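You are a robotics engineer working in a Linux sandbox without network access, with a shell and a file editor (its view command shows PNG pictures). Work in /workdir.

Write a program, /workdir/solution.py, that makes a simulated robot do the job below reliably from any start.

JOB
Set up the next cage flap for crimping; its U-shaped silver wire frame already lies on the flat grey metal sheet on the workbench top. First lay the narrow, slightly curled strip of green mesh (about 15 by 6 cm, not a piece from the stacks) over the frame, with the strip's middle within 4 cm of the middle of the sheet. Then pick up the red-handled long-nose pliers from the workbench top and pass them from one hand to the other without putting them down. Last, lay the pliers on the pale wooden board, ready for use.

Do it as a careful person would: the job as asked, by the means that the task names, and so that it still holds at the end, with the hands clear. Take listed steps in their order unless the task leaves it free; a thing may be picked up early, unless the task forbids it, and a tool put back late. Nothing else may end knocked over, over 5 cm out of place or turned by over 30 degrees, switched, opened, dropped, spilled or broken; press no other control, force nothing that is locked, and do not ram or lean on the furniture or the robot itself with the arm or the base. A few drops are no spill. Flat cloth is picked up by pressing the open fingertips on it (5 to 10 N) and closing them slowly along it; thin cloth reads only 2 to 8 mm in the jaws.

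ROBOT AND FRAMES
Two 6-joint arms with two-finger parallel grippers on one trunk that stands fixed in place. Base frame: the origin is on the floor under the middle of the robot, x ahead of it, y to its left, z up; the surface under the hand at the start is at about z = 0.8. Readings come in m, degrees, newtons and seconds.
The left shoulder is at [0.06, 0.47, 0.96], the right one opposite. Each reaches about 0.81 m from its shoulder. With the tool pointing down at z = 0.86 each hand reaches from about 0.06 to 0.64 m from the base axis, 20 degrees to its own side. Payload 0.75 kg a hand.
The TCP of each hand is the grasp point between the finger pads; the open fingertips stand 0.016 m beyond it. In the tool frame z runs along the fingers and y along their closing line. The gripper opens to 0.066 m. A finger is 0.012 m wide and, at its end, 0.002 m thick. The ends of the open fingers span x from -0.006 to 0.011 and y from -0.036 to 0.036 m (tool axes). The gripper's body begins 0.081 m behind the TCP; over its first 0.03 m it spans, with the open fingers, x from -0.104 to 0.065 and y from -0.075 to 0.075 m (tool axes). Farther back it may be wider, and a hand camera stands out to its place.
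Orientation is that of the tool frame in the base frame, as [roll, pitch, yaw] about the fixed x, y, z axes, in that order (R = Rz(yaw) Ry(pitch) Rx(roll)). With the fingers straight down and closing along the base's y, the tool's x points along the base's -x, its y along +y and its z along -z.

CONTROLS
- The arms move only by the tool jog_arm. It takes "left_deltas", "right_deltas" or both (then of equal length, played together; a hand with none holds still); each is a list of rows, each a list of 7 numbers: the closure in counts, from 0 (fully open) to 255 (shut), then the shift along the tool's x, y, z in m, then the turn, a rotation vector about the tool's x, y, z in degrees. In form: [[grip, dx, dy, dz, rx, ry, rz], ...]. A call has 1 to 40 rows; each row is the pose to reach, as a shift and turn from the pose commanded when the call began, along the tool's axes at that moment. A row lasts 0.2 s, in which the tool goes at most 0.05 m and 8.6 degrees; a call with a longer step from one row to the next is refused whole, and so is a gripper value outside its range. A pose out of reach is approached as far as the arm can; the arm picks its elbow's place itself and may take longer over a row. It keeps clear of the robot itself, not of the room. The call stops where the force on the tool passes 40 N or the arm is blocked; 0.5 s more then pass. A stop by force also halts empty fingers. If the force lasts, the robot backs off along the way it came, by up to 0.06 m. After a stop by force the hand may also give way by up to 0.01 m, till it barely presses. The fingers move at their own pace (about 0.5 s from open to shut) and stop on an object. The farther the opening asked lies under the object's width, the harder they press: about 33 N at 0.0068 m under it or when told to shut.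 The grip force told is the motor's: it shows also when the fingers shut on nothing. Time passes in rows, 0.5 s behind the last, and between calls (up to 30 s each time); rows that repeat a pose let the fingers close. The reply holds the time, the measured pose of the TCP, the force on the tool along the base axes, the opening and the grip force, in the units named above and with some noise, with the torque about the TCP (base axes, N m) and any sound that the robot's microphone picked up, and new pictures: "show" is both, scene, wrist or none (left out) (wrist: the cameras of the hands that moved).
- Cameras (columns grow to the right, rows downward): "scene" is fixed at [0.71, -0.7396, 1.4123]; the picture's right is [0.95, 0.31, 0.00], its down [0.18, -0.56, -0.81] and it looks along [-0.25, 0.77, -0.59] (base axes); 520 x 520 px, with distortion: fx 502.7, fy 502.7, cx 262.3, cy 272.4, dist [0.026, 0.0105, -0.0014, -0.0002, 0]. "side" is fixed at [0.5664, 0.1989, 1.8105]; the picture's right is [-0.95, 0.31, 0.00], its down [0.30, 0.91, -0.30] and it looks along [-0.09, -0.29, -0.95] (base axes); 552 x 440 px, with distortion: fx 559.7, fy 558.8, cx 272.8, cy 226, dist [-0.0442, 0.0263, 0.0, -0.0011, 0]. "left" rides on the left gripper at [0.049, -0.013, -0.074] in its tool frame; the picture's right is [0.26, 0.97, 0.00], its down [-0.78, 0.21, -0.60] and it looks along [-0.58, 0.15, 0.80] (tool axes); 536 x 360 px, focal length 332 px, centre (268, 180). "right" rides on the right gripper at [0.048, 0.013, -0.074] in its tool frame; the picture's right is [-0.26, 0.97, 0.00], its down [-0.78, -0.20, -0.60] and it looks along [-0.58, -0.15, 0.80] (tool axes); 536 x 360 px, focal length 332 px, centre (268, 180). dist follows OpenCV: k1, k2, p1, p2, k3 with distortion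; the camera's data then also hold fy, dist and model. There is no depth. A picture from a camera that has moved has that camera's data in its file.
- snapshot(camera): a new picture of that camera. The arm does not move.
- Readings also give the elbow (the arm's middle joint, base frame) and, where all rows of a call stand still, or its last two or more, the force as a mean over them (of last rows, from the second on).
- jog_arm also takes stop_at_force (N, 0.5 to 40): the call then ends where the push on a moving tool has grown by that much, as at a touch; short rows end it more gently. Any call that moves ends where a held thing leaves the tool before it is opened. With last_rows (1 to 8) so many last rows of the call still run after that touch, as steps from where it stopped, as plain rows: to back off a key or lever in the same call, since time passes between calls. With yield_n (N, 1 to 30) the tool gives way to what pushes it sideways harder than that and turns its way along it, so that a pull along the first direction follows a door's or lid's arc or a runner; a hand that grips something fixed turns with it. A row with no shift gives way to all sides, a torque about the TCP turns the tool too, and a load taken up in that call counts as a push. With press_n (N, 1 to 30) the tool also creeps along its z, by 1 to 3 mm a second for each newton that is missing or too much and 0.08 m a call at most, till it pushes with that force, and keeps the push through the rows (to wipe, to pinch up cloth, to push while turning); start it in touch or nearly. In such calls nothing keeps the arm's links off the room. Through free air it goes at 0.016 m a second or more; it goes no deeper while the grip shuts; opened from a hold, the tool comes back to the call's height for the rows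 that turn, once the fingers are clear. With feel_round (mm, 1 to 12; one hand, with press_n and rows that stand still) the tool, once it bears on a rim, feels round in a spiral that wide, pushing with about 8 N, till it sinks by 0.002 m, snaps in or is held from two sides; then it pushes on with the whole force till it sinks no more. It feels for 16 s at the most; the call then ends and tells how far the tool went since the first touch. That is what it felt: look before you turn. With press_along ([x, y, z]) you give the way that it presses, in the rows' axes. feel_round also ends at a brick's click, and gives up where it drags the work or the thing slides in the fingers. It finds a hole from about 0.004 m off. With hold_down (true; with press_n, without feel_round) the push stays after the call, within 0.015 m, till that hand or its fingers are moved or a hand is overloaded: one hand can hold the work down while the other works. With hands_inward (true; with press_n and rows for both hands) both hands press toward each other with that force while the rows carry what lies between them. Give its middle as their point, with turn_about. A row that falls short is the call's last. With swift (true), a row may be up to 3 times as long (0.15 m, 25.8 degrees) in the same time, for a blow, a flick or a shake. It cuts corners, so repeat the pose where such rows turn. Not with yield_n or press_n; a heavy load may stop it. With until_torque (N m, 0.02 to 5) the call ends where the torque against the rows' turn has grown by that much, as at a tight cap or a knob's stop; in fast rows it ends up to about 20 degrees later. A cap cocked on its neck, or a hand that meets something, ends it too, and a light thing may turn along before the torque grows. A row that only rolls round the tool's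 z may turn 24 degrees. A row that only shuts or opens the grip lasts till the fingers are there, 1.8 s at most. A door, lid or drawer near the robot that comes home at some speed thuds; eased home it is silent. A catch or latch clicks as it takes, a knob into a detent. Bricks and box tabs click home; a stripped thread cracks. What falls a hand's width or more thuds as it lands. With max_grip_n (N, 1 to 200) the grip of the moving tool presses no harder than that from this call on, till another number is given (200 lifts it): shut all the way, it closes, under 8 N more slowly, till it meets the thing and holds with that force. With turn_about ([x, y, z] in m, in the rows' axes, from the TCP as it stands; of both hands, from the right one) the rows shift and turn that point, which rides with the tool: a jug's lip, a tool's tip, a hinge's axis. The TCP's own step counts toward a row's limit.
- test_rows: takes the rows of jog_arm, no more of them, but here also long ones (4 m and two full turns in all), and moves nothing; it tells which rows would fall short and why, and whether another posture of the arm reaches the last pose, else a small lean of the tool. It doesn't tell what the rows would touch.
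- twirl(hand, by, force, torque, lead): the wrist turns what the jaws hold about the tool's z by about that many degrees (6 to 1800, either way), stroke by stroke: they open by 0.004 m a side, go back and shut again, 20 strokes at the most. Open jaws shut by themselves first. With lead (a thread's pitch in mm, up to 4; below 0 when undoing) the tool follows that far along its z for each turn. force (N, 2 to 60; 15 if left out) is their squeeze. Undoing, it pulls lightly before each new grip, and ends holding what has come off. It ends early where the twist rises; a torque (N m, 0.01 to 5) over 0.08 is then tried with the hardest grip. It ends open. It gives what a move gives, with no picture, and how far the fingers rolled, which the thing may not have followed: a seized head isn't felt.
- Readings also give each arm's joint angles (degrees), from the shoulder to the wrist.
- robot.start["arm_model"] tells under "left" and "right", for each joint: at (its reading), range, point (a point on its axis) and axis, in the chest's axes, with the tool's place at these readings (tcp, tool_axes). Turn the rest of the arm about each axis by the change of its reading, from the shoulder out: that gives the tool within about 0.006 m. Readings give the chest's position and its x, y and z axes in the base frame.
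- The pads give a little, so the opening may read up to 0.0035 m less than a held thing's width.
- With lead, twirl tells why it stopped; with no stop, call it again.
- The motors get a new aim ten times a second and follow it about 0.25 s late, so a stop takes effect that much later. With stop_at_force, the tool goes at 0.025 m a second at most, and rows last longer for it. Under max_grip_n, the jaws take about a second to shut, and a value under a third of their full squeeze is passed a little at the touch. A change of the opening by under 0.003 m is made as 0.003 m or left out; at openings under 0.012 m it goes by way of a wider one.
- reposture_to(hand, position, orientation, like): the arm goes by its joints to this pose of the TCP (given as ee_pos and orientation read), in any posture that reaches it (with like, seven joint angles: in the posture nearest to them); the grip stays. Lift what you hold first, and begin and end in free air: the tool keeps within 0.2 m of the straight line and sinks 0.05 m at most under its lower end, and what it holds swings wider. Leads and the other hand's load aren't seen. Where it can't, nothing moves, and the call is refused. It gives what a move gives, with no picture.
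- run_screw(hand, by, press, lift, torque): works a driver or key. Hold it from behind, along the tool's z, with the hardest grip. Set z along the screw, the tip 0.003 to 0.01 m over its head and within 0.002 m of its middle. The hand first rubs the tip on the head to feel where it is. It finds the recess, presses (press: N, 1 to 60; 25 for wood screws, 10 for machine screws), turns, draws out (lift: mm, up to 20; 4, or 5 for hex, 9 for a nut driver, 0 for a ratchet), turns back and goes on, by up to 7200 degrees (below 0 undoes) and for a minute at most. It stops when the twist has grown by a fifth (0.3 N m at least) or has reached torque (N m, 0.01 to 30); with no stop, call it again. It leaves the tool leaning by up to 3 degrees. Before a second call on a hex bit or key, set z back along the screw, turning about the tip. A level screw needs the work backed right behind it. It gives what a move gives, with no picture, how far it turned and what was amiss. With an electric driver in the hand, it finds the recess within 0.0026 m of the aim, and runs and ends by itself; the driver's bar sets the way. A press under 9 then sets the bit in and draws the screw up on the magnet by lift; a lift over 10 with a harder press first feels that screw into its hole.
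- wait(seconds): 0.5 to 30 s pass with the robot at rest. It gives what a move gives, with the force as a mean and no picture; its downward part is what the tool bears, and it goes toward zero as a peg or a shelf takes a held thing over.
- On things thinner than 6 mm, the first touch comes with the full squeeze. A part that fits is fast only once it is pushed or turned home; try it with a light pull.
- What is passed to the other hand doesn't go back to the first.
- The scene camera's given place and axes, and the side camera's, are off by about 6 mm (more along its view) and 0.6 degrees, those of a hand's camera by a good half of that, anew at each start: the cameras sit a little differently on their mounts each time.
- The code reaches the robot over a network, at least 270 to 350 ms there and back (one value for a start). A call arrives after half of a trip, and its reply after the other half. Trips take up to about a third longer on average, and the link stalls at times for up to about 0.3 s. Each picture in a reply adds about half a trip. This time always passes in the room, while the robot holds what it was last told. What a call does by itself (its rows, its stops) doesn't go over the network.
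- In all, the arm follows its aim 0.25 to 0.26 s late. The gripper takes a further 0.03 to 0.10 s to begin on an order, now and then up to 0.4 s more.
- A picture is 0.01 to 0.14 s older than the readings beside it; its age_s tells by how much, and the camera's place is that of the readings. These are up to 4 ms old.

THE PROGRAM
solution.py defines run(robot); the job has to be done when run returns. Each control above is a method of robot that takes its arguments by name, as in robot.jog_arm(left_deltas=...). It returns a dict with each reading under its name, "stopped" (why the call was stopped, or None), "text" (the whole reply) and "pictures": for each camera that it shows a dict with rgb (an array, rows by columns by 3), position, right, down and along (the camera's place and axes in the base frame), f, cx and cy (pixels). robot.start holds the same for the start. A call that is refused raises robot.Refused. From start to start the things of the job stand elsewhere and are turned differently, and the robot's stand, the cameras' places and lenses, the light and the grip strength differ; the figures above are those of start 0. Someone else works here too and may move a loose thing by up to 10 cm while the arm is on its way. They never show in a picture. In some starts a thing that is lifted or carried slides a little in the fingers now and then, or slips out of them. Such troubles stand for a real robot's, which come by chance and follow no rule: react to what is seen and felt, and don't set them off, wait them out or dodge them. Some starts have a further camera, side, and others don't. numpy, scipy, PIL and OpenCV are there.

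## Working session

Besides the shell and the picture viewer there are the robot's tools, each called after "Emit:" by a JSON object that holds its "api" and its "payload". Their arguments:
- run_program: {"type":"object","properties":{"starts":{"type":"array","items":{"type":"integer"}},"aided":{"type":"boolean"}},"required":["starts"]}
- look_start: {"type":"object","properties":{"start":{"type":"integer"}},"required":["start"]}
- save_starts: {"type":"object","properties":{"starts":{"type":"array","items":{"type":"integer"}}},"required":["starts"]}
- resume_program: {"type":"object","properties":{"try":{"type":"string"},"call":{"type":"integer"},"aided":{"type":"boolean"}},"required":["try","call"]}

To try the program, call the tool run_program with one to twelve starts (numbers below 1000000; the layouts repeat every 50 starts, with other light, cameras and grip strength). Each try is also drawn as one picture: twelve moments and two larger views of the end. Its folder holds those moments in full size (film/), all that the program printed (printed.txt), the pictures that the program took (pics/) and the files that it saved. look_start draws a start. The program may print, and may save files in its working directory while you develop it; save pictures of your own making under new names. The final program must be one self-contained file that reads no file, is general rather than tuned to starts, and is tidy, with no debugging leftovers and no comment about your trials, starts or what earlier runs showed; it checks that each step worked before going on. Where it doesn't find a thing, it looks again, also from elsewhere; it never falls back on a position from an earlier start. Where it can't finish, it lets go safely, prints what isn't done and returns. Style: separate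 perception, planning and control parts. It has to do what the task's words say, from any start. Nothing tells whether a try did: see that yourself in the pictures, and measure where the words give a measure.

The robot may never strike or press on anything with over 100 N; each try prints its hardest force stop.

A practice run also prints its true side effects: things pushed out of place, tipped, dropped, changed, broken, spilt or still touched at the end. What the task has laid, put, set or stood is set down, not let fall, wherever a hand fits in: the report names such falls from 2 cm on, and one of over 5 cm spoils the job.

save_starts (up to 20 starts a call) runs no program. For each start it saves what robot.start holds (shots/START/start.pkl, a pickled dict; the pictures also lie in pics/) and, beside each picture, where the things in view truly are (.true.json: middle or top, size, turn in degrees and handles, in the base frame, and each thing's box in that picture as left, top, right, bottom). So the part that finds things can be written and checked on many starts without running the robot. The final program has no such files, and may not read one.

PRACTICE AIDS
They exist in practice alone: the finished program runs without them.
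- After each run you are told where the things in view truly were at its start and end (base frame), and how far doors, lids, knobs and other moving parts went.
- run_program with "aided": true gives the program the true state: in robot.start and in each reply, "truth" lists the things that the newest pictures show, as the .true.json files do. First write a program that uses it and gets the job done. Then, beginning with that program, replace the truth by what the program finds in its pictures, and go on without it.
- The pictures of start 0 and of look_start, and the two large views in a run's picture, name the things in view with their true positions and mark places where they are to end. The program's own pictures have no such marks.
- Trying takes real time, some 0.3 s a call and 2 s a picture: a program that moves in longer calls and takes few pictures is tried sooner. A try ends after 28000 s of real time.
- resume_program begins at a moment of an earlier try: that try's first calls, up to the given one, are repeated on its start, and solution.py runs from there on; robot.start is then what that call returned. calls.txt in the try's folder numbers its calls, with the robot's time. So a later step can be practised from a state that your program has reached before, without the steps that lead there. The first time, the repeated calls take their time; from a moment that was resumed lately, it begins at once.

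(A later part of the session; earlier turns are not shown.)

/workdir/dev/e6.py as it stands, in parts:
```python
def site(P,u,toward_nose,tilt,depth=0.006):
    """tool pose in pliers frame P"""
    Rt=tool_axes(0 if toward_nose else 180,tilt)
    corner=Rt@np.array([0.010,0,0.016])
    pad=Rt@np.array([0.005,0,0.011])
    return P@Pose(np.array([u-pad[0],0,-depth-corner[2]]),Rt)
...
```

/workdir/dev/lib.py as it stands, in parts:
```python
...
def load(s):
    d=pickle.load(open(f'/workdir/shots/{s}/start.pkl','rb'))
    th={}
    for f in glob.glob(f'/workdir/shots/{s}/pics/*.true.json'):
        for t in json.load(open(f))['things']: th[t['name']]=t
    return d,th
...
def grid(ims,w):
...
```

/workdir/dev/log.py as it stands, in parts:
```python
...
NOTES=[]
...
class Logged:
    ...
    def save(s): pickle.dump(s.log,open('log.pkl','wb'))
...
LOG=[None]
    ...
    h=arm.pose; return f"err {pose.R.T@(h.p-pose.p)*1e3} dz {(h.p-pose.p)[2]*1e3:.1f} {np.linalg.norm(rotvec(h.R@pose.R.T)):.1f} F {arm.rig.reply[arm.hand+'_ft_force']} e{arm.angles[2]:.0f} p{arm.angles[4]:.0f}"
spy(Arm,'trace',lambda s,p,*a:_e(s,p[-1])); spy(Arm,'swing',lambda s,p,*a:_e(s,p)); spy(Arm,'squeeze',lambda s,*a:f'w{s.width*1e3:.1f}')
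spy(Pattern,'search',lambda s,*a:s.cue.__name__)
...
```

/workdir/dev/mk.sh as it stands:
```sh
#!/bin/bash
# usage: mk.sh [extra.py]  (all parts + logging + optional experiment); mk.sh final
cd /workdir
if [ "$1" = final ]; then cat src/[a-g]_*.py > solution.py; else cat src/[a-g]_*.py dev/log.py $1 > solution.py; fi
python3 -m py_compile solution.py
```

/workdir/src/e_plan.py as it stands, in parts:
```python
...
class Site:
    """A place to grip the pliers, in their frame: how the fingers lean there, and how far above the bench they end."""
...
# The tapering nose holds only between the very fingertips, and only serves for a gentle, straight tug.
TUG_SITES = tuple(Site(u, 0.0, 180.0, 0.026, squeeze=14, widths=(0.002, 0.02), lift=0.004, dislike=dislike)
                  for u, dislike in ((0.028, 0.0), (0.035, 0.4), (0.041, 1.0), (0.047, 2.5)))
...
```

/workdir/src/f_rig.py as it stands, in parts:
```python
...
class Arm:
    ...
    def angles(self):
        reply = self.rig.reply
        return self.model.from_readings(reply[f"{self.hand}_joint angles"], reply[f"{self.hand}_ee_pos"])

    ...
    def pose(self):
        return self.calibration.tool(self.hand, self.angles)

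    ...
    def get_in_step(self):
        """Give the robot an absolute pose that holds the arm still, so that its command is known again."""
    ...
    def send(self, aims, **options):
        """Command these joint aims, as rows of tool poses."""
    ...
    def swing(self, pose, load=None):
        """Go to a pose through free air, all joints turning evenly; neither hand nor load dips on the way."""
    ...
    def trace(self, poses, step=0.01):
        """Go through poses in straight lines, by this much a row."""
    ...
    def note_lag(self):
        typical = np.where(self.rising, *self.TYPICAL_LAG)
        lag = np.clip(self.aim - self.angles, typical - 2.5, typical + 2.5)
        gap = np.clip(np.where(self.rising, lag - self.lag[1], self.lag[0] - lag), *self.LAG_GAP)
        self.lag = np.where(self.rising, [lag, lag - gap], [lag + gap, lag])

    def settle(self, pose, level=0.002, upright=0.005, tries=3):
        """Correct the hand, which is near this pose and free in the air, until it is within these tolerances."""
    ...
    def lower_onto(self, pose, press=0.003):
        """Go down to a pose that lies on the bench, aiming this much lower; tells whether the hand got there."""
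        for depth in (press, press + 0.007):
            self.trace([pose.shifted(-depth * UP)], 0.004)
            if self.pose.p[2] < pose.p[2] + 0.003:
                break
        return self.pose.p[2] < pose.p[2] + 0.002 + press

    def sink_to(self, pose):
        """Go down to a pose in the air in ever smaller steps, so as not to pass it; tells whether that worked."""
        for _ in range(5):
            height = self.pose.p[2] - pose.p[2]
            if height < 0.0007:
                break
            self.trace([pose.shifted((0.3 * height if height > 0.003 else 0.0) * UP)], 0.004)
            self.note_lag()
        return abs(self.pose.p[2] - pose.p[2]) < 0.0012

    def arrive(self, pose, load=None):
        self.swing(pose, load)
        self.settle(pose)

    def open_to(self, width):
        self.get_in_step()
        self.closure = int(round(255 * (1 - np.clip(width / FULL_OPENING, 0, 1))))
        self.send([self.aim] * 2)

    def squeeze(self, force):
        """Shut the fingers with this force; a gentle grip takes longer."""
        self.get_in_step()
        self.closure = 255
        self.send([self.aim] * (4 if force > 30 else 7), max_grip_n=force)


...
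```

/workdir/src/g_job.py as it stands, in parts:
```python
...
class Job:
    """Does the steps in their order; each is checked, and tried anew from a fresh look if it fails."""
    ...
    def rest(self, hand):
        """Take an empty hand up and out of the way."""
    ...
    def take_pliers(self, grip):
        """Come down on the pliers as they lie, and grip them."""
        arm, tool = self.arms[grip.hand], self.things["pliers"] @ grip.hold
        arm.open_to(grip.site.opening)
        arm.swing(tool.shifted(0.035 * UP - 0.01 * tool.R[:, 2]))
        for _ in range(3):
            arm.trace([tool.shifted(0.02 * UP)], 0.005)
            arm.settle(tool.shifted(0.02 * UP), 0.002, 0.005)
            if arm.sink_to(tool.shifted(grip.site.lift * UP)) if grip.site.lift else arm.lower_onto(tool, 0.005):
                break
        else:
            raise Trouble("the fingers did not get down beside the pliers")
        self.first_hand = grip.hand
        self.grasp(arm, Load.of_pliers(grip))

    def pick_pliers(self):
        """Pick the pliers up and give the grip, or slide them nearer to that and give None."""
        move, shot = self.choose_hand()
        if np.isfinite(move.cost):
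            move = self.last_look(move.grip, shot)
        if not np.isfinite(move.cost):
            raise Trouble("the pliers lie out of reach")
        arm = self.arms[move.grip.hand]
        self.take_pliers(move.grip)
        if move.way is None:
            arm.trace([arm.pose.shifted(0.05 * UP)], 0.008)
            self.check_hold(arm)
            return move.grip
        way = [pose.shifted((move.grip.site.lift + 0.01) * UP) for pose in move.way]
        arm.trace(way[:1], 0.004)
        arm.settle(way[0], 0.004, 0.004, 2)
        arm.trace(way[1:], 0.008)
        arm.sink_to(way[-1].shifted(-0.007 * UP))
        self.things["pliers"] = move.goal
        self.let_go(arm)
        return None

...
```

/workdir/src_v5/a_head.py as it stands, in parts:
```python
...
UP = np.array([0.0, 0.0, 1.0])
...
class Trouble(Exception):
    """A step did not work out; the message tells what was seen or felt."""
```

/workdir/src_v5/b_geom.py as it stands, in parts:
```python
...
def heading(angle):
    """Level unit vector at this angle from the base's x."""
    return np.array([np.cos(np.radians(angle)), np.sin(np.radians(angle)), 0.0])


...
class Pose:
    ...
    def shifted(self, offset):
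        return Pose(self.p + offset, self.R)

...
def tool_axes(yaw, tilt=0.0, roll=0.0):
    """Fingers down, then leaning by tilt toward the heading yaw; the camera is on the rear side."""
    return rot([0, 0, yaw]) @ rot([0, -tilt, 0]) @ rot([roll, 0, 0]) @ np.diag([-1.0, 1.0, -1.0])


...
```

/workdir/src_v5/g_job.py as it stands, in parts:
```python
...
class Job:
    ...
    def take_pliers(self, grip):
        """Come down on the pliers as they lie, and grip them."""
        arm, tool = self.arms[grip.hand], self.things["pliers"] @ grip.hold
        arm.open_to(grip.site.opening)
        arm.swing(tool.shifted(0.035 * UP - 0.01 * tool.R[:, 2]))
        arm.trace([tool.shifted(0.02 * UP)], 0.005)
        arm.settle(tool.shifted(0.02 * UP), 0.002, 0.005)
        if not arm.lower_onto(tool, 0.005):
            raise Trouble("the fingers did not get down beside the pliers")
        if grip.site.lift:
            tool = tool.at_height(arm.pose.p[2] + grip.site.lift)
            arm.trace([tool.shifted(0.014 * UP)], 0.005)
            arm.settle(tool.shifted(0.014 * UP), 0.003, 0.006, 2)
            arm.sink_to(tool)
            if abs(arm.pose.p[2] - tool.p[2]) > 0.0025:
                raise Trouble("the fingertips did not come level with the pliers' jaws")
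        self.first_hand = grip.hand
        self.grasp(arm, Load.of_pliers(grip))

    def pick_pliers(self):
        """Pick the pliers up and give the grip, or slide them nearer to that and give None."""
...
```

Emit:
{"api": "run_program", "payload": {"starts": [23], "aided": true}}

```text
start 23: the program ran to its end; ended at 327 s after 207 calls; force stops 0; side effects: none; picture: runs/041_start23/film.png
truly, at the start (base frame, m): curled fifteen by six centimetre mesh panel middle [0.26, -0.053, 0.807], turned 93.0 degrees; zinc sheet middle [0.41, -0.23, 0.801], turned -90.0 degrees; long-nose pliers middle [0.674, -0.052, 0.807], turned -172.0 degrees; cage base board middle [0.318, 0.159, 0.807], turned 86.0 degrees; wire frame middle [0.451, -0.209, 0.803], turned -90.0 degrees; bottle cap middle [0.589, -0.431, 0.995], turned -70.0 degrees; water bottle middle [0.589, -0.431, 0.899], turned -70.0 degrees
truly, at the end (base frame, m): curled fifteen by six centimetre mesh panel middle [0.26, -0.053, 0.807], turned 93.0 degrees; zinc sheet middle [0.41, -0.23, 0.801], turned -90.0 degrees; long-nose pliers middle [0.672, -0.062, 0.807], turned -170.0 degrees; cage base board middle [0.318, 0.159, 0.807], turned 86.0 degrees; long-nose pliers handle middle [0.697, -0.081, 0.807], turned to 0.3 degrees (shut 0.0, open 30.0); wire frame middle [0.451, -0.209, 0.803], turned -90.0 degrees; row of wire tips middle [0.74, 0.091, 0.834], turned to -0.0 degrees (shut 0.0, open 120.0); row of wire tips middle [0.742, 0.09, 0.847], turned to -0.0 degrees (shut 0.0, open 120.0); row of wire tips middle [0.742, 0.09, 0.836], turned to -0.0 degrees (shut 0.0, open 120.0); row of wire tips middle [0.741, 0.09, 0.837], turned to -0.0 degrees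 (shut 0.0, open 120.0); row of wire tips middle [0.741, 0.091, 0.843], turned to -0.0 degrees (shut 0.0, open 120.0); row of wire tips middle [0.741, 0.091, 0.841], turned to -0.0 degrees (shut 0.0, open 120.0); row of wire tips middle [0.742, 0.09, 0.83], turned to -0.0 degrees (shut 0.0, open 120.0); row of wire tips middle [0.742, 0.09, 0.845], turned to -0.0 degrees (shut 0.0, open 120.0); row of wire tips middle [0.742, 0.091, 0.832], turned to -0.0 degrees (shut 0.0, open 120.0); row of wire tips middle [0.742, 0.091, 0.839], turned to -0.0 degrees (shut 0.0, open 120.0)
truly, parts that move: row of wire tips turns from 0 (shut) to 120 (open) degrees: -0 at the start, -0 to -0 on the way, -0 at the end; long-nose pliers handle turns from 0 (shut) to 30 (open) degrees: 0 at the start, 0 to 0.3 on the way, 0.3 at the end; row of wire tips turns from 0 (shut) to 120 (open) degrees: -0 at the start, -0 to -0 on the way, -0 at the end; row of wire tips turns from 0 (shut) to 120 (open) degrees: -0 at the start, -0 to -0 on the way, -0 at the end; row of wire tips turns from 0 (shut) to 120 (open) degrees: -0 at the start, -0 to -0 on the way, -0 at the end; row of wire tips turns from 0 (shut) to 120 (open) degrees: -0 at the start, -0 to -0 on the way, -0 at the end; row of wire tips turns from 0 (shut) to 120 (open) degrees: -0 at the start, -0 to -0 on the way, -0 at the end; row of wire tips turns from 0 (shut) to 120 (open) degrees: -0 at the start, -0 to -0 on the way, -0 at the end
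```

```bash
cd /workdir; cat runs/041*/table.txt
```

```text
39 u25 op0 pr12 t57 err [-1.8 -0.5 -6.4] tilt 4 |  w0.0 Fz9 d 0,-1,-2 |  err [-2.8 -0.5 -9.1] pull 8,-0,2
51 u35 op0 pr12 t57 err [-0.2 -0.7 -7.8] tilt 4 |  w0.0 Fz7 d 0,-1,-2 |  err [ -0.7  -1.3 -10.8] pull 1,0,1
65 u45 op0 pr12 t57 err [-0.6  0.4 -9.1] tilt 4 |  w0.0 Fz8 d 0,-0,-1 |  err [-0.9 -2.  -9.5] pull 0,0,0
76 u25 op4 pr12 t57 err [-2.  -2.3 -6.2] tilt 4 |  w4.2 Fz6 d 0,0,0 |  err [-0.9 -3.6 -9.4] pull 0,0,0
87 u35 op4 pr12 t57 err [-1.9 -0.1 -7.2] tilt 4 |  w4.0 Fz8 d 0,0,0 |  err [ -2.2  -3.  -10.5] pull 0,0,0
98 u45 op4 pr12 t57 err [-1.2  0.9 -8.9] tilt 4 |  w4.0 Fz8 d 0,0,0 |  err [ -0.8  -1.6 -10.4] pull 0,0,0
110 u25 op0 pr20 t57 err [-2.9 -2.6 -6.8] tilt 4 |  w0.0 Fz13 d -3,-1,-5 |  err [ -3.2  -1.5 -13.1] pull -1,-0,-1
122 u35 op0 pr20 t57 err [-1.4 -0.8 -8. ] tilt 5 |  w0.0 Fz12 d -2,1,-3 |  err [ -5.2   1.8 -12.9] pull -1,1,0
134 u45 op0 pr20 t57 err [-0.9 -3.6 -9.2] tilt 4 |  w0.0 Fz6 d -0,-0,-5 |  err [ -2.3   0.5 -12.7] pull -0,0,1
161 u25 op4 pr20 t57 err [-2.7 -2.8 -6.2] tilt 4 |  w4.5 Fz11 d 0,0,0 |  err [ -1.6  -3.5 -12.6] pull -0,1,0
191 u35 op4 pr20 t57 err [-3.1  0.6 -7.5] tilt 4 |  w4.0 Fz11 d 0,0,0 |  err [ -3.8   0.7 -13. ] pull -1,0,0
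203 u45 op4 pr20 t57 err [-2.2 -1.6 -8.9] tilt 5 |  w4.2 Fz11 d 1,-0,0 |  err [ -2.7   1.  -13.1] pull -1,0,0
```

```bash
cd /workdir; cat > dev/e22.py <<'EOF'
def run(robot):
    robot=LOG[0]=Logged(robot)
    try: exp(robot)
    except Exception: print(traceback.format_exc()[-300:])
    finally: robot.save(); open('notes.txt','w').write('\n'.join(NOTES)+'\n')
def exp(robot):
    job=Job(robot); out=open('table.txt','w'); hand='right'
    job.rest('left'); arm=job.arms[hand]; M=arm.model
    print('links',M.upper,M.fore,M.hand,'low',M.low,'high',M.high,file=out)
    def go(q,tag,n=4):
        a=arm.aim.copy(); s=''
        try: arm.send([a+(q-a)*k/n for k in range(1,n+1)])
        except Trouble as e: s='STOP '+str(e)[27:90]; arm.get_in_step()
        F=np.array(job.rig.reply[hand+'_ft_force']); r=heading(arm.angles[0])
        print(tag,'aim',q[[1,2,4]],'got',arm.angles[[1,2,4]],'z%.3f'%arm.pose.p[2],'Fr %.0f Ft %.0f Fz %.0f'%(F@r,F@np.cross(UP,r),F[2]),s,file=out,flush=True)
        return not s
    def q(sh,el,pi=20): return np.array([35,sh,el,0,pi,0.0])
    arm.swing(M.pose(q(-32,45)))
    for el in (35,30,26,22,18,15,12,9,6):
        if not go(q(-10-el/2+(45-el)*0.05,el),'down+open'): break
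    go(q(-22,arm.angles[2]),'up only'); go(q(-20,40),'down+close',8)
    for k,el in enumerate((30,22,16,12,9,6)):
        if not go(q(-23-k*0.5,el),'up+open'): break
    go(q(-25.5,8),'close'); 
    for sh in (-22,-18,-14,-10): go(q(sh,8),'down')
    for sh in (-12,-14,-16): go(q(sh,8),'up')
    go(q(-14,8),'down');go(q(-12,12),'down+close')
    for el in (15,18,22,26,30): go(q(-10-el/2,el),'up+close')
    go(q(-30,45),'end')
EOF
dev/mk.sh dev/e22.py
```

```text
(no output)
```

Emit:
{"api": "run_program", "payload": {"starts": [36]}}

```text
start 36: the program ran to its end; ended at 71 s after 41 calls; force stops 4, the hardest at 40 N; side effects: none; picture: runs/042_start36/film.png
truly, at the start (base frame, m): curled fifteen by six centimetre mesh panel middle [0.418, -0.058, 0.807], turned -94.0 degrees; zinc sheet middle [0.46, -0.23, 0.801], turned -90.0 degrees; long-nose pliers middle [0.716, -0.015, 0.807], turned -111.0 degrees; cage base board middle [0.43, 0.15, 0.807], turned 0.0 degrees; wire frame middle [0.501, -0.209, 0.803], turned -90.0 degrees; bottle cap middle [0.639, -0.431, 0.995], turned -70.0 degrees; water bottle middle [0.639, -0.431, 0.899], turned -70.0 degrees
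truly, at the end (base frame, m): curled fifteen by six centimetre mesh panel middle [0.418, -0.058, 0.807], turned -94.0 degrees; zinc sheet middle [0.46, -0.23, 0.801], turned -90.0 degrees; long-nose pliers middle [0.716, -0.015, 0.807], turned -111.0 degrees; cage base board middle [0.43, 0.15, 0.807], turned 0.0 degrees; long-nose pliers handle middle [0.745, -0.004, 0.807], turned to 0.0 degrees (shut 0.0, open 30.0); row of wire tips middle [0.792, 0.09, 0.847], turned to -0.0 degrees (shut 0.0, open 120.0); row of wire tips middle [0.792, 0.09, 0.845], turned to -0.0 degrees (shut 0.0, open 120.0); row of wire tips middle [0.791, 0.091, 0.843], turned to -0.0 degrees (shut 0.0, open 120.0); row of wire tips middle [0.791, 0.091, 0.841], turned to -0.0 degrees (shut 0.0, open 120.0); row of wire tips middle [0.791, 0.09, 0.837], turned to -0.0 degrees (shut 0.0, open 120.0); row of wire tips middle [0.79, 0.091, 0.834], turned to -0.0 degrees (shut 0.0, open 120.0); row of wire tips middle [0.792, 0.09, 0.836], turned to -0.0 degrees (shut 0.0, open 120.0); row of wire tips middle [0.792, 0.091, 0.839], turned to -0.0 degrees (shut 0.0, open 120.0); row of wire ends middle [0.792, 0.094, 0.847], turned to -0.0 degrees (shut 0.0, open 100.0); row of wire tips middle [0.792, 0.09, 0.83], turned to -0.0 degrees (shut 0.0, open 120.0); row of wire tips middle [0.792, 0.091, 0.832], turned to -0.0 degrees (shut 0.0, open 120.0)
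truly, parts that move: long-nose pliers handle turns from 0 (shut) to 30 (open) degrees: 0 at the start, 0 to 0 on the way, 0 at the end; row of wire tips turns from 0 (shut) to 120 (open) degrees: -0 at the start, -0 to -0 on the way, -0 at the end; row of wire tips turns from 0 (shut) to 120 (open) degrees: -0 at the start, -0 to -0 on the way, -0 at the end; row of wire tips turns from 0 (shut) to 120 (open) degrees: -0 at the start, -0 to -0 on the way, -0 at the end; row of wire tips turns from 0 (shut) to 120 (open) degrees: -0 at the start, -0 to -0 on the way, -0 at the end; row of wire tips turns from 0 (shut) to 120 (open) degrees: -0 at the start, -0 to -0 on the way, -0 at the end; row of wire tips turns from 0 (shut) to 120 (open) degrees: -0 at the start, -0 to -0 on the way, -0 at the end; row of wire tips turns from 0 (shut) to 120 (open) degrees: -0 at the start, -0 to -0 on the way, -0 at the end
```

```bash
cd /workdir; cat runs/042*/table.txt
```

```text
links 0.3058689432954579 0.29998148875857855 0.19971214284613242 low [-175.  -182.8   -9.2 -175.  -105.  -175. ] high [175.   -8.8 166.8 175.  126.  175. ]
down+open aim [-27.  35.  20.] got [-26.4  35.7  20.3] z0.949 Fr -30 Ft -0 Fz -0 
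down+open aim [-24.2  30.   20. ] got [-23.7  31.   20. ] z0.953 Fr -34 Ft 0 Fz -0 
down+open aim [-22.1  26.   20. ] got [-21.5  26.9  20.5] z0.957 Fr -32 Ft 0 Fz 0 
down+open aim [-19.9  22.   20. ] got [-19.3  22.6  20.6] z0.963 Fr -36 Ft 1 Fz -1 
down+open aim [-17.6  18.   20. ] got [-17.1  18.7  20.2] z0.967 Fr -37 Ft 1 Fz -2 
down+open aim [-16.  15.  20.] got [-15.6  16.1  20.2] z0.970 Fr -34 Ft -0 Fz -1 
down+open aim [-14.3  12.   20. ] got [-13.9  13.   20.2] z0.972 Fr -32 Ft 1 Fz -0 
down+open aim [-12.7   9.   20. ] got [-11.9   9.2  20.7] z0.975 Fr -28 Ft -1 Fz -0 
down+open aim [-11.1   6.   20. ] got [-9.3  4.3 21.3] z0.979 Fr -17 Ft 1 Fz 2 
up only aim [-22.    4.3  20. ] got [-19.7   5.7  19.9] z1.115 Fr -4 Ft 0 Fz -6 
down+close aim [-20.  40.  20.] got [-19.2  40.1  20.1] z0.823 Fr 10 Ft -0 Fz 3 
up+open aim [-23.  30.  20.] got [-19.8  31.1  20. ] z0.901 Fr -4 Ft 0 Fz -9 
up+open aim [-23.5  22.   20. ] got [-20.4  22.6  20.3] z0.979 Fr -6 Ft 0 Fz -8 
up+open aim [-24.  16.  20.] got [-21.1  17.4  20. ] z1.033 Fr -4 Ft -0 Fz -9 
up+open aim [-24.5  12.   20. ] got [-21.5  11.5  21. ] z1.086 Fr 19 Ft 0 Fz 2 
up+open aim [-25.   9.  20.] got [-22.1   9.7  20.4] z1.112 Fr -2 Ft -1 Fz -6 
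up+open aim [-25.5   6.   20. ] got [-23.1   7.6  19.4] z1.145 Fr 27 Ft -2 Fz 2 
close aim [-25.5   8.   20. ] got [-23.3   7.7  20.4] z1.145 Fr 18 Ft 0 Fz 4 
down aim [-22.   8.  20.] got [-21.9  10.2  19.1] z1.109 Fr 11 Ft 0 Fz 5 
down aim [-18.   8.  20.] got [-18.2   9.5  19.6] z1.064 Fr 1 Ft -1 Fz 5 
down aim [-14.   8.  20.] got [-13.7   8.8  19.9] z1.006 Fr -4 Ft 1 Fz 5 
down aim [-10.   8.  20.] got [-10.   9.  20.] z0.953 Fr 5 Ft -0 Fz 5 
up aim [-12.   8.  20.] got [-9.   7.4 20.9] z0.951 Fr -3 Ft -1 Fz -4 
up aim [-14.   8.  20.] got [-11.5   9.6  19.7] z0.971 Fr 31 Ft 1 Fz -3 
up aim [-16.   8.  20.] got [-12.8   6.6  21.3] z1.007 Fr 19 Ft 0 Fz -1 
down aim [-14.   8.  20.] got [-13.3   8.4  20. ] z1.004 Fr -18 Ft 1 Fz 1 
down+close aim [-12.  12.  20.] got [-11.2  13.8  19.4] z0.931 Fr -7 Ft 1 Fz -0 
up+close aim [-17.5  15.   20. ] got [-14.1  14.5  20.4] z0.961 Fr 37 Ft -0 Fz -4 
up+close aim [-19.  18.  20.] got [-15.2  16.9  19.9] z0.958 Fr 0 Ft -0 Fz 0 STOP  stopped in row 3 (right hand): the force on the tool passed it
up+close aim [-21.  22.  20.] got [-16.3  19.9  20.3] z0.947 Fr -11 Ft 0 Fz -0 STOP  stopped in row 4 (right hand): the force on the tool passed it
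up+close aim [-23.  26.  20.] got [-17.4  22.8  20.4] z0.936 Fr -5 Ft 1 Fz -1 STOP  stopped in row 4 (right hand): the force on the tool passed it
up+close aim [-25.  30.  20.] got [-18.6  25.8  20.3] z0.927 Fr -4 Ft -1 Fz -2 STOP  stopped in row 3 (right hand): the force on the tool passed it
end aim [-30.  45.  20.] got [-26.8  45.   20.2] z0.881 Fr 32 Ft -1 Fz -4 
```

```bash
cd /workdir; cat > solution.py <<'EOF'
import pickle
def run(robot):
    log=[]
    def look(tag):
        r=robot.snapshot(camera='right'); log.append(('snapshot',{},r))
        t=[t for t in r.get('truth',[]) if t['name']=='long-nose pliers']
        print(tag,t[0]['centre'] if t else None,t[0]['yaw'] if t else None)
    look('before')
    for g in (185,205,225,255):
        r=robot.jog_arm(right_deltas=[[g,0,0,0,0,0,0]]*3,max_grip_n=14); look(f'{g} w{r["right_width"]}')
    pickle.dump(log,open('log.pkl','wb'))
EOF
```

```text
(no output)
```

Emit:
{"api": "resume_program", "payload": {"try": "runs/040_start36", "call": 67, "aided": true}}

```text
start 36: the program ran to its end; ended at 145 s after 9 calls; force stops 0; side effects: nose pliers was dragged, not carried; picture: runs/043_start36/film.png
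truly, at the start (base frame, m): curled fifteen by six centimetre mesh panel middle [0.418, -0.058, 0.807], turned -94.0 degrees; zinc sheet middle [0.46, -0.23, 0.801], turned -90.0 degrees; long-nose pliers middle [0.716, -0.015, 0.807], turned -111.0 degrees; cage base board middle [0.43, 0.15, 0.807], turned 0.0 degrees; wire frame middle [0.501, -0.209, 0.803], turned -90.0 degrees; bottle cap middle [0.639, -0.431, 0.995], turned -70.0 degrees; water bottle middle [0.639, -0.431, 0.899], turned -70.0 degrees
truly, at the end (base frame, m): curled fifteen by six centimetre mesh panel middle [0.449, -0.221, 0.81], turned 180.0 degrees; zinc sheet middle [0.46, -0.23, 0.801], turned -90.0 degrees; long-nose pliers middle [0.755, -0.008, 0.807], turned -126.0 degrees; cage base board middle [0.43, 0.15, 0.807], turned 0.0 degrees; long-nose pliers handle middle [0.786, -0.005, 0.807], turned to -0.0 degrees (shut 0.0, open 30.0); spike stand middle [0.776, 0.133, 0.867], turned -90.0 degrees; mesh square middle [0.792, 0.133, 0.825], turned -90.0 degrees; mesh square middle [0.793, 0.133, 0.819], turned -90.0 degrees; mesh square middle [0.792, 0.133, 0.821], turned -91.0 degrees; mesh square middle [0.792, 0.133, 0.826], turned -90.0 degrees; mesh square middle [0.793, 0.133, 0.828], turned -90.0 degrees; mesh square middle [0.793, 0.133, 0.83], turned -91.0 degrees; mesh square middle [0.793, 0.132, 0.836], turned -91.0 degrees; mesh square middle [0.792, 0.134, 0.823], turned -90.0 degrees; mesh square middle [0.792, 0.133, 0.838], turned -91.0 degrees; mesh square middle [0.793, 0.133, 0.832], turned -91.0 degrees
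truly, parts that move: long-nose pliers handle turns from 0 (shut) to 30 (open) degrees: 0 at the start, 0 to 0 on the way, -0 at the end
before [0.716, -0.015, 0.807] -111.0
185 w0.0191 [0.716, -0.015, 0.807] -111.0
205 w0.0131 [0.717, -0.016, 0.807] -111.0
225 w0.0067 [0.746, -0.022, 0.807] -135.0
255 w0.0 [0.755, -0.008, 0.807] -126.0
```

```bash
cd /workdir; dev/mk.sh; cat > dev/zoom.py <<'EOF'
import sys,pickle,glob; sys.path.insert(0,'/workdir/dev'); import lib,cv2,numpy as np
ims=[]
for spec in sys.argv[2:]:
    run,calls=spec.split(':'); log=pickle.load(open(glob.glob(f'/workdir/runs/{run}')[0]+'/log.pkl','rb'))
    for i in eval('['+calls+']'):
        for c,p in log[i][2]['pictures'].items():
            im=cv2.resize(p['rgb'][60:220,170:400],None,fx=2.2,fy=2.2,interpolation=cv2.INTER_CUBIC); im=(255*(im/255.)**0.7).astype(np.uint8); cv2.putText(im,f'{i}',(5,18),0,0.6,(255,255,0),2); ims.append(im)
lib.save('/workdir/m1.png',lib.grid(ims,int(sys.argv[1])))
EOF
python3 dev/zoom.py 3 '043*:0,1,2,3,4'
```

```text
(no output)
```

View /workdir/m1.png

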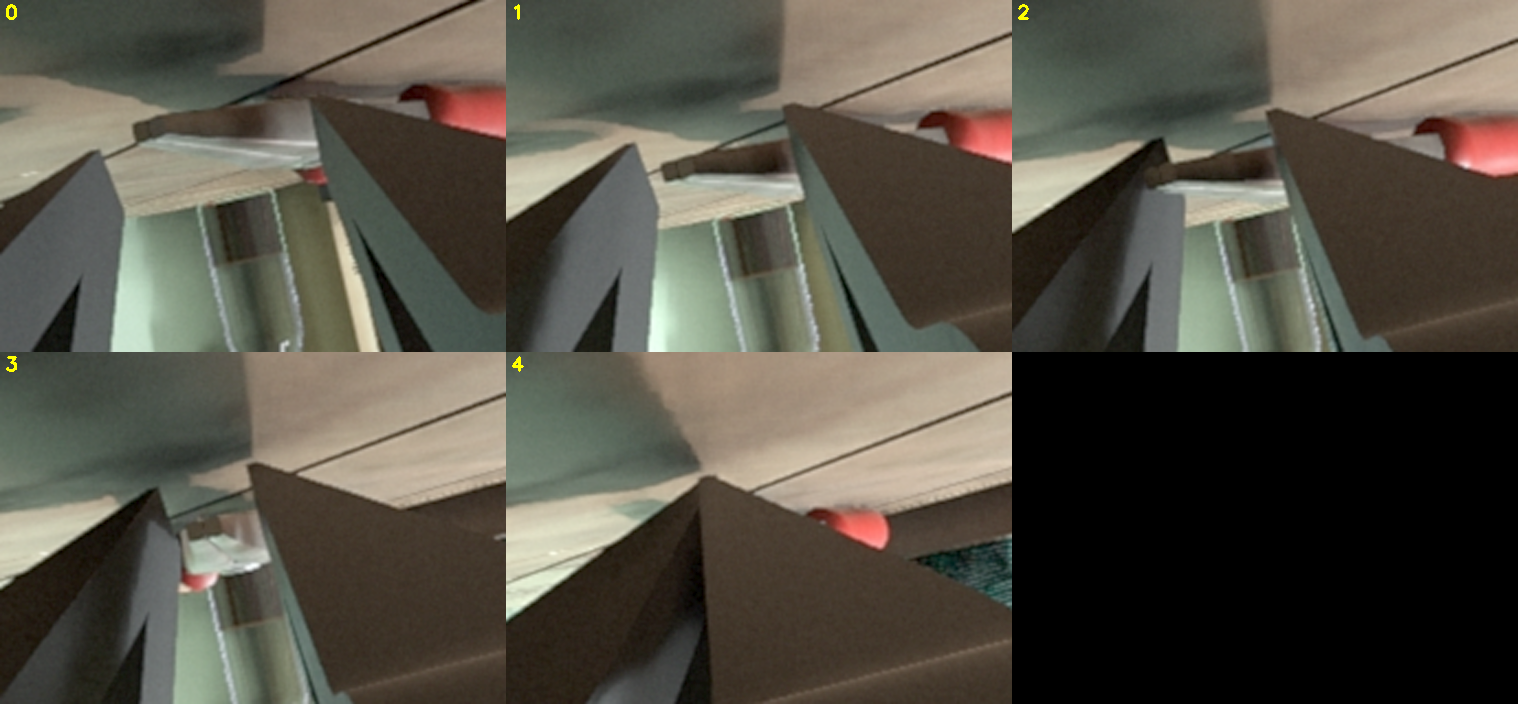

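```bash
cd /workdir; cat > dev/an33.py <<'EOF'
import pickle,glob,sys,numpy as np
np.set_printoptions(suppress=True,precision=1,linewidth=200)
for d in sorted(glob.glob('runs/'+sys.argv[1])):
    log=pickle.load(open(d+'/log.pkl','rb')); last=None
    for i,(n,kw,r) in enumerate(log):
        if n=='jog_arm' and 'max_grip_n' in kw and last is not None:
            h='left' if 'left_deltas' in kw else 'right'
            print(d[5:],i,kw['max_grip_n'],'dp',(np.array(r[h+'_ee_pos'])-last[h+'_ee_pos'])*1e3,'dq',np.array(r[h+'_joint angles'])-last[h+'_joint angles'],'q',np.array(r[h+'_joint angles'])[[1,3]],'w',r[h+'_width'])
        if 'left_ee_pos' in r: last=r
EOF
python3 dev/an33.py '040*'; python3 dev/an33.py '039*' | grep ' 14 dp'
```

```text
040_start11 38 6 dp [ 0.5 -0.2 -1.1] dq [-0.1  0.   0.   0.2  0.1 -0.1 -0.2] q [54.6 49.3] w 0.0605
040_start11 69 14 dp [ 1.  -0.1  0.5] dq [-0.1  0.3  0.  -0.6  1.3  0.2 -0.9] q [67.7 38.9] w 0.0084
040_start11 72 14 dp [-0.1  0.  -0.3] dq [0.  0.  0.  0.1 0.  0.  0. ] q [66.1 40.3] w 0.0
040_start11 109 14 dp [-1.1  0.5 -3.2] dq [ 0.   0.1  0.   0.4  0.3 -0.4 -0.1] q [67.1 41. ] w 0.0095
040_start11 113 14 dp [-0.2  0.  -0.4] dq [0.  0.  0.  0.1 0.  0.  0. ] q [65.8 40.8] w 0.0072
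040_start17 40 6 dp [ 0.2 -0.2 -2.3] dq [-0.1  0.1  0.   0.2  0.  -0.5  0.1] q [46.  64.8] w 0.0606
040_start17 71 14 dp [-1.5  1.3  1.5] dq [ 0.2 -0.3  0.   0.5 -0.6 -0.1  0.6] q [68.1 38.6] w 0.0082
040_start17 75 14 dp [-0.2 -0.1 -0.4] dq [ 0.   0.   0.   0.1  0.  -0.1  0. ] q [54.2 52.9] w 0.0005
040_start17 95 14 dp [-1.4 -0.3 -3.5] dq [ 0.   0.3  0.   0.   0.4  0.3 -0.6] q [61.  49.4] w 0.0149
040_start17 114 200 dp [ 1.  -0.2 -0.5] dq [ 0.1  0.2  0.   0.  -0.9 -0.1  1.2] q [54.1 60.8] w 0.0104
040_start17 126 200 dp [ 0.9 -0.3 -0.6] dq [ 0.   0.1  0.  -0.2  0.   0.  -0.2] q [31.1 95.7] w 0.0109
040_start22 37 6 dp [ 0.2 -0.2 -1.2] dq [ 0.   0.1  0.   0.1  0.  -0.1 -0.4] q [55.3 47.4] w 0.0605
040_start22 65 14 dp [0.5 2.2 1.2] dq [ 0.1  0.1  0.   0.   1.  -0.6 -1.1] q [68.7 37.8] w 0.01
040_start22 85 14 dp [-0.9 -0.7 -1.9] dq [ 0.   0.1  0.   0.   0.1  0.4 -0.3] q [57.7 52.9] w 0.015
040_start22 102 200 dp [0.6 1.  0.2] dq [ 0.   0.2  0.  -0.4  0.2  0.2 -0.3] q [58.3 53. ] w 0.0105
040_start22 115 200 dp [-0.7 -1.   0.7] dq [ 0.1  0.   0.  -0.1  0.2  0.  -1.3] q [34.  90.9] w 0.0112
040_start36 41 6 dp [ 0.1  0.3 -0.4] dq [ 0.   0.   0.   0.  -0.1 -0.1  0. ] q [46.9 61.6] w 0.0605
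040_start36 68 14 dp [ 0.6 -1.4 -1.9] dq [-0.1  0.1  0.  -0.1 -0.9 -0.2  1. ] q [67.8 39. ] w 0.0
040_start36 88 14 dp [ 2.2 -0.7  0.8] dq [-0.1  0.4  0.  -0.9 -0.4  0.3  0.4] q [68.1 38.1] w 0.0
039_start11 69 14 dp [ 0.3 -1.2  0. ] dq [ 0.   0.4  0.  -0.7  0.5  0.4  0.1] q [66.4 37.3] w 0.0
039_start11 85 14 dp [ 0.8 -0.6  0.2] dq [ 0.   0.1  0.   0.  -0.6 -0.7  0.2] q [66.9 40.5] w 0.0098
039_start11 102 14 dp [ 0.5 -1.2  0.2] dq [ 0.1  0.1  0.   0.  -0.1 -0.5  0.4] q [61.5 47.8] w 0.0151
039_start17 68 14 dp [-1.7  0.1 -3.5] dq [ 0.   0.1  0.   0.4  1.1 -0.1 -1.1] q [67.9 39.4] w 0.0077
039_start22 81 14 dp [ 2.4 -0.2  1.9] dq [-0.1  0.2  0.  -0.3  1.2 -0.5 -1.4] q [68.2 38.5] w 0.0095
039_start22 99 14 dp [ 1.9 -0.3  0.1] dq [-0.2  0.3  0.  -0.5  0.2  0.1 -0.1] q [59.5 49.1] w 0.015
039_start36 67 14 dp [ 1.9 -0.6  1. ] dq [ 0.   0.1  0.   0.   0.5 -0.6 -0.8] q [67.6 39.2] w 0.0
039_start36 86 14 dp [0.9 1.  0.1] dq [ 0.   0.4  0.  -0.6  0.1  0.1 -0.4] q [67.1 40.3] w 0.0
039_start36 103 14 dp [-0.8  0.3 -3.4] dq [ 0.1  0.2  0.   0.  -0.4  0.   0.5] q [68.2 38.8] w 0.0086
039_start36 127 14 dp [-0.7 -1.2 -2.6] dq [ 0.   0.   0.   0.4 -0.1 -0.5  0.1] q [62.1 47.5] w 0.0149
```

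```bash
cd /workdir; cat > dev/e23.py <<'EOF'
def run(robot):
    robot=LOG[0]=Logged(robot)
    try: exp(robot)
    except Exception: print(traceback.format_exc()[-300:])
    finally: robot.save(); open('notes.txt','w').write('\n'.join(NOTES)+'\n')
def exp(robot):
    job=Job(robot); out=open('table.txt','w'); hand='right'
    job.rest('left'); arm=job.arms[hand]; M=arm.model; rng=np.random.default_rng(0)
    res={}
    for rep in range(10):
      for style in 'abcd':
        b=rng.uniform(24,30); ax=heading(b); r=0.752+rng.uniform(-0.003,0.003)
        tool=Pose(M.shoulder*[1,1,0]+r*ax+[0,0,0.835],tool_axes(b+rng.uniform(-10,10),57))
        try:
            arm.open_to(0.026); arm.swing(tool.shifted(0.035*UP-0.04*ax))
            zs=[]
            if style=='a':
                arm.trace([tool.shifted(0.02*UP)],0.005); arm.settle(tool.shifted(0.02*UP),0.002,0.005); arm.sink_to(tool)
            else:
                for back,up in ((0.022,0.008),(0.013,0.002),(0.006,0.0),(0,0)):
                    arm.trace([tool.shifted(up*UP-back*ax)],0.004); arm.note_lag(); zs.append((arm.pose.p-tool.p)[2]-up)
            e0=arm.pose.p-tool.p
            if style=='c': arm.aim=arm.aim  # replaced below
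            if style in 'cd':
                old=arm.aim.copy(); new=arm.angles+arm.lag.mean(axis=0)
                if style=='d':
                    new=old+np.array([0,-0.15,0.3,0,0,0])
                arm.closure=255; arm.send([new]*5,max_grip_n=14)
            else: arm.squeeze(14)
            e1=arm.pose.p-tool.p
            print(style,np.array(zs)*1e3,'e%.0f'%arm.angles[2],'before',np.array([e0@ax,e0@np.cross(UP,ax),e0[2]])*1e3,'after',np.array([e1@ax,e1@np.cross(UP,ax),e1[2]])*1e3,file=out,flush=True)
            res.setdefault(style,[]).append([e0[2],e1[2],e1[2]-e0[2]])
            arm.trace([tool.shifted(0.02*UP-0.03*ax)],0.008)
        except Trouble as e: print(style,str(e)[:80],file=out)
    for k,v in res.items(): print(k,'mean',np.mean(v,0)*1e3,'sd',np.std(v,0)*1e3,'n',len(v),file=out)
EOF
dev/mk.sh dev/e23.py
```

```text
(no output)
```

Emit:
{"api": "run_program", "payload": {"starts": [36]}}

```text
start 36: the program ran to its end; ended at 633 s after 329 calls; force stops 0; side effects: none; picture: runs/044_start36/film.png
truly, at the start (base frame, m): curled fifteen by six centimetre mesh panel middle [0.418, -0.058, 0.807], turned -94.0 degrees; zinc sheet middle [0.46, -0.23, 0.801], turned -90.0 degrees; long-nose pliers middle [0.716, -0.015, 0.807], turned -111.0 degrees; cage base board middle [0.43, 0.15, 0.807], turned 0.0 degrees; wire frame middle [0.501, -0.209, 0.803], turned -90.0 degrees; bottle cap middle [0.639, -0.431, 0.995], turned -70.0 degrees; water bottle middle [0.639, -0.431, 0.899], turned -70.0 degrees
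truly, at the end (base frame, m): curled fifteen by six centimetre mesh panel middle [0.418, -0.058, 0.807], turned -94.0 degrees; zinc sheet middle [0.46, -0.23, 0.801], turned -90.0 degrees; long-nose pliers middle [0.716, -0.015, 0.807], turned -117.0 degrees; cage base board middle [0.43, 0.15, 0.807], turned 0.0 degrees; long-nose pliers handle middle [0.746, -0.007, 0.807], turned to 0.0 degrees (shut 0.0, open 30.0); paint pail middle [0.907, -0.247, 0.895], turned -78.0 degrees; square end panel middle [0.938, -0.102, 0.801], turned -50.0 degrees; square end panel middle [0.94, -0.098, 0.803], turned -142.0 degrees; pail lid middle [0.907, -0.247, 0.988], turned -78.0 degrees; wire frame middle [0.501, -0.209, 0.803], turned -90.0 degrees; mesh square middle [0.791, 0.133, 0.848], turned -90.0 degrees; mesh square middle [0.792, 0.133, 0.846], turned -90.0 degrees; mesh square middle [0.793, 0.132, 0.836], turned -91.0 degrees; spike stand middle [0.776, 0.133, 0.867], turned -90.0 degrees; mesh square middle [0.792, 0.133, 0.844], turned -90.0 degrees; mesh square middle [0.792, 0.133, 0.838], turned -91.0 degrees
truly, parts that move: long-nose pliers handle turns from 0 (shut) to 30 (open) degrees: 0 at the start, 0 to 0 on the way, 0 at the end
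```

```bash
cd /workdir; sort -s -k1,1 runs/044*/table.txt | cut -c1-120
```

```text
a [] e30 before [-2.7  0.7 -7.9] after [-3.3  1.2 -9. ]
a [] e32 before [-1.   0.4 -2.6] after [-1.5  1.2 -4.2]
a [] e28 before [-0.1 -1.6  0.3] after [-0.  -0.6  1.3]
a [] e27 before [-0.5  0.2  0.7] after [-0.8  1.3 -1. ]
a [] e28 before [-0.7  1.4 -2.4] after [-3.   1.1 -6.6]
a [] e31 before [-1.6 -0.2 -0.7] after [-1.8 -0.9 -2.8]
a [] e28 before [-0.   0.6 -0.7] after [ 0.7  1.1 -0.5]
a [] e29 before [ 0.  -1.4  0.2] after [ 1.  -2.6  0.5]
a [] e27 before [ 0.1  1.2 -0.7] after [-1.3  0.  -4.9]
a [] e30 before [-1.4 -0.3 -2. ] after [-2.   0.9 -2.9]
a mean [-1.6 -3.  -1.4] sd [2.4 3.1 1.7] n 10
b [-1.4  0.6 -0.9  1.5] e27 before [ 0.3 -0.4  1.5] after [ 0.9 -0.8  0.9]
b [ 3.8 -0.5 -0.3  0.9] e29 before [-0.5 -0.5  0.9] after [-0.1 -1.9  0.1]
b [-0.2  0.1  0.5 -0.6] e29 before [-0.9  0.1 -0.6] after [-0.4  0.3 -0.4]
b [-3.2 -0.2  0.  -0.5] e29 before [-0.4 -0.1 -0.5] after [ 0.7 -0.7 -0. ]
b [ 4.7 -0.4  0.6 -0.2] e26 before [-0.2 -1.  -0.2] after [ 0.6  0.1 -0.3]
b [ 0.8 -1.4  0.5  0.1] e30 before [-0.   0.2  0.1] after [ 0.4 -0.6 -1.2]
b [ 1.6 -0.8 -0.7  0.6] e27 before [-0.2 -0.3  0.6] after [-0.2  0.6  1.2]
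b [ 1.1 -1.  -0.4  0.5] e31 before [ 0.7 -0.4  0.5] after [1.4 0.5 0.9]
b [ 1.7  0.6 -0.  -0.2] e29 before [ 0.2  0.5 -0.2] after [ 0.7 -0.4 -0.9]
b [ 0.5 -0.5 -0.  -0.8] e27 before [-0.4 -0.7 -0.8] after [ 0.7 -1.9 -0. ]
b mean [ 0.1  0.  -0.1] sd [0.7 0.7 0.7] n 10
c [-0.  -0.6 -0.9  0.2] e29 before [ 0.2 -0.3  0.2] after [ 0.9 -0.5  0.9]
c [-2.1 -0.   0.2  0.1] e28 before [-0.5 -0.8  0.1] after [ 0.9 -1.2  0.8]
c [-5.2 -0.5  0.4 -1.1] e29 before [ 0.5 -0.5 -1.1] after [ 1.4  0.1 -0.6]
c [-4.3 -0.5 -0.4  0.1] e31 before [-0.2  0.6  0.1] after [ 0.   1.7 -0.8]
c [-1.3  1.2 -1.2 -0.2] e31 before [ 0.2 -1.4 -0.2] after [ 1.  -1.5  0.6]
c [-0.4  0.1  0.1 -1. ] e27 before [-0.   0.4 -1. ] after [ 0.5 -1.1  0.2]
c [-1.4  0.8 -0.2 -1.6] e29 before [ 0.1 -1.2 -1.6] after [ 0.  -2.3 -1.5]
c [ 0.5 -0.3 -0.1 -0.4] e25 before [-0.3 -0.4 -0.4] after [-0.   0.  -0.1]
c [-0.6  0.5 -1.   0.2] e27 before [0.3 0.2 0.2] after [0.7 0.9 0.2]
c [-0.4 -0.3 -0.4 -0.2] e28 before [-0.6  0.7 -0.2] after [0.  0.7 0.1]
c mean [-0.4 -0.   0.4] sd [0.6 0.7 0.5] n 10
d [-1.2 -0.7  0.5 -1.4] e26 before [ 0.4  2.3 -1.4] after [ 0.2 -0.1 -1.3]
d [-5.5 -0.1 -0.1 -0.5] e29 before [-0.4  0.7 -0.5] after [ 0.4 -0.2 -0.2]
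d [ 1.2 -0.1 -0.2 -1.7] e29 before [ 0.6 -0.2 -1.7] after [ 0.8  0.1 -1.8]
d [-6.  -0.4  0.3  0.9] e31 before [ 0.4 -0.2  0.9] after [ 1.2 -0.4  0.5]
d [-0.3 -1.4  0.3 -0.6] e29 before [ 0.1 -0.3 -0.6] after [ 0.2 -1.6 -0.9]
d [ 1.6 -0.3 -0.1  0.1] e28 before [-1.   0.2  0.1] after [-0.4 -1.  -0.9]
d [-2.  -0.   0.2 -0. ] e29 before [ 0.9  0.1 -0. ] after [ 0.3 -1.  -1.4]
d [-0.4  0.2 -0.7  0.3] e26 before [-0.  -0.6  0.3] after [-0.4  0.  -0.8]
d [ 1.3 -1.  -0.4  1. ] e28 before [ 0.3 -1.6  1. ] after [ 0.6 -0.6 -0.3]
d [-2.9 -0.3 -0.1 -1.2] e27 before [-0.4  0.8 -1.2] after [-0.2 -1.  -1.3]
d mean [-0.3 -0.8 -0.5] sd [0.9 0.6 0.6] n 10
```

```bash
cd /workdir; awk '/^101 /{f=1} f' runs/040_start11/notes.txt | grep -v search | head -22 | cut -c1-150; python3 - <<'EOF'
def sub(f,a,b):
    s=open(f).read(); assert s.count(a)==1,(f,a,s.count(a)); open(f,'w').write(s.replace(a,b))
P,J,R='src/e_plan.py','src/g_job.py','src/f_rig.py'
s=open(R).read()
a=s.index('    def sink_to(self, pose):'); b=s.index('    def arrive(')
s=s[:a]+'''    def glide_to(self, pose, forward):
        """Reach out to a pose in short, level steps; as no joint turns back, the height comes out true."""
        self.swing(pose.shifted(0.03 * UP - 0.04 * forward))
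        for back, up in ((0.024, 0.009), (0.014, 0.002), (0.006, 0.0), (0.0, 0.0)):
            self.trace([pose.shifted(up * UP - back * forward)], 0.004)
            self.note_lag()
        return abs(self.pose.p[2] - pose.p[2]) < 0.0013

'''+s[b:]
open(R,'w').write(s)
sub(J,'''        arm.swing(tool.shifted(0.035 * UP - 0.01 * tool.R[:, 2]))
        for _ in range(3):
            arm.trace([tool.shifted(0.02 * UP)], 0.005)
            arm.settle(tool.shifted(0.02 * UP), 0.002, 0.005)
            if arm.sink_to(tool.shifted(grip.site.lift * UP)) if grip.site.lift else arm.lower_onto(tool, 0.005):
                break
        else:
            raise Trouble("the fingers did not get down beside the pliers")
''','''        if grip.site.lift:
            forward = heading(self.things["pliers"].yaw + grip.site.direction + grip.skew / 2)
            there = any(arm.glide_to(tool.shifted(grip.site.lift * UP), forward) for _ in range(4))
        else:
            arm.swing(tool.shifted(0.035 * UP - 0.01 * tool.R[:, 2]))
            arm.trace([tool.shifted(0.02 * UP)], 0.005)
            arm.settle(tool.shifted(0.02 * UP), 0.002, 0.005)
            there = arm.lower_onto(tool, 0.005)
        if not there:
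            raise Trouble("the fingers did not get down beside the pliers")
''')
sub(J,'''        arm.sink_to(way[-1].shifted(-0.007 * UP))
''','''        arm.trace([way[-1].shifted(-0.007 * UP)], 0.004)
''')
sub(P,"Site(u, 0.0, 180.0, 0.026, squeeze=14, widths=(0.002, 0.02)","Site(u, 0.0, 180.0, 0.03, squeeze=14, widths=(0.002, 0.02)")
EOF
sed -i "s/spy(Arm,'squeeze',lambda s,\*a:f'w{s.width\*1e3:.1f}')/spy(Arm,'squeeze',lambda s,*a:f'w{s.width*1e3:.1f} z{s.pose.p[2]*1e3:.1f}')/" dev/log.py; dev/mk.sh
```

```text
101 measure_pliers [2] -> (0.713,0.018,0.807 y148 t0) 
101 last_look [l (0.035, 0.0) t57 k0] . -> Move 12.7 [l (0.035, 0.0) t57 k0] (0.645,0.061,0.807 y148 t0) 
103 swing (0.671,0.045,0.858 y148 t57) -> None err [ 3.9 -0.2 -0.5] dz -3.0 0.7 F [-23.3, 14.8, 3.7] e36 p17
104 trace [1] 0.005 -> None err [-0.8  1.6  0.8] dz 0.2 0.5 F [-26.2, 20.9, 4.0] e29 p18
105 trace [1] 0.004 -> None err [-2.4 -0.7  0.2] dz 1.9 0.5 F [-10.8, 6.3, 3.9] e29 p17
106 trace [1] 0.004 -> None err [-0.5  0.1 -0.1] dz 0.5 0.3 F [-8.4, 7.3, 5.0] e29 p17
107 trace [1] 0.004 -> None err [-0.9  1.2 -0.3] dz 0.9 0.3 F [6.3, -4.1, 4.6] e29 p16
108 trace [1] 0.004 -> None err [0.5 0.2 0.1] dz -0.5 0.6 F [-2.6, 0.3, 4.4] e29 p16
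109 squeeze 14 -> None w9.5
110 trace [1] 0.004 -> None err [5.7 1.2 2.2] dz -6.0 0.8 F [1.8, -1.7, -10.3] e29 p17
   ! 111 jog_arm ['stops so far: 1, the hardest at 40 N', 'stopped in row 2 (left hand): the force on the tool passed its limit at 40 N (the readings 
111 trace [1] 0.005 RAISED the left hand was stopped: stopped in row 2 (left hand): the force on the tool passed its limit at 40 N (the readings are f
   ! 112 reposture_to ['stops so far: 1, the hardest at 40 N']
   ! 113 jog_arm ['stops so far: 1, the hardest at 40 N']
113 squeeze 14 -> None w7.2
   ! 114 jog_arm ['stops so far: 1, the hardest at 40 N']
114 trace [1] 0.008 -> None err [ 4.4 -0.5  1.3] dz -4.4 0.7 F [-25.8, 18.6, 5.3] e29 p18
   ! 115 jog_arm ['stops so far: 1, the hardest at 40 N']
115 trace [1] 0.005 -> None err [ 2.3 -0.7  1.4] dz -2.7 0.2 F [22.4, -17.0, -7.9] e29 p17
   ! 116 jog_arm ['stops so far: 1, the hardest at 40 N']
116 trace [1] 0.004 -> None err [-2.5 -0.6 -0.9] dz 2.5 0.2 F [-23.9, 18.9, 8.6] e29 p16
   ! 117 jog_arm ['stops so far: 1, the hardest at 40 N']
```

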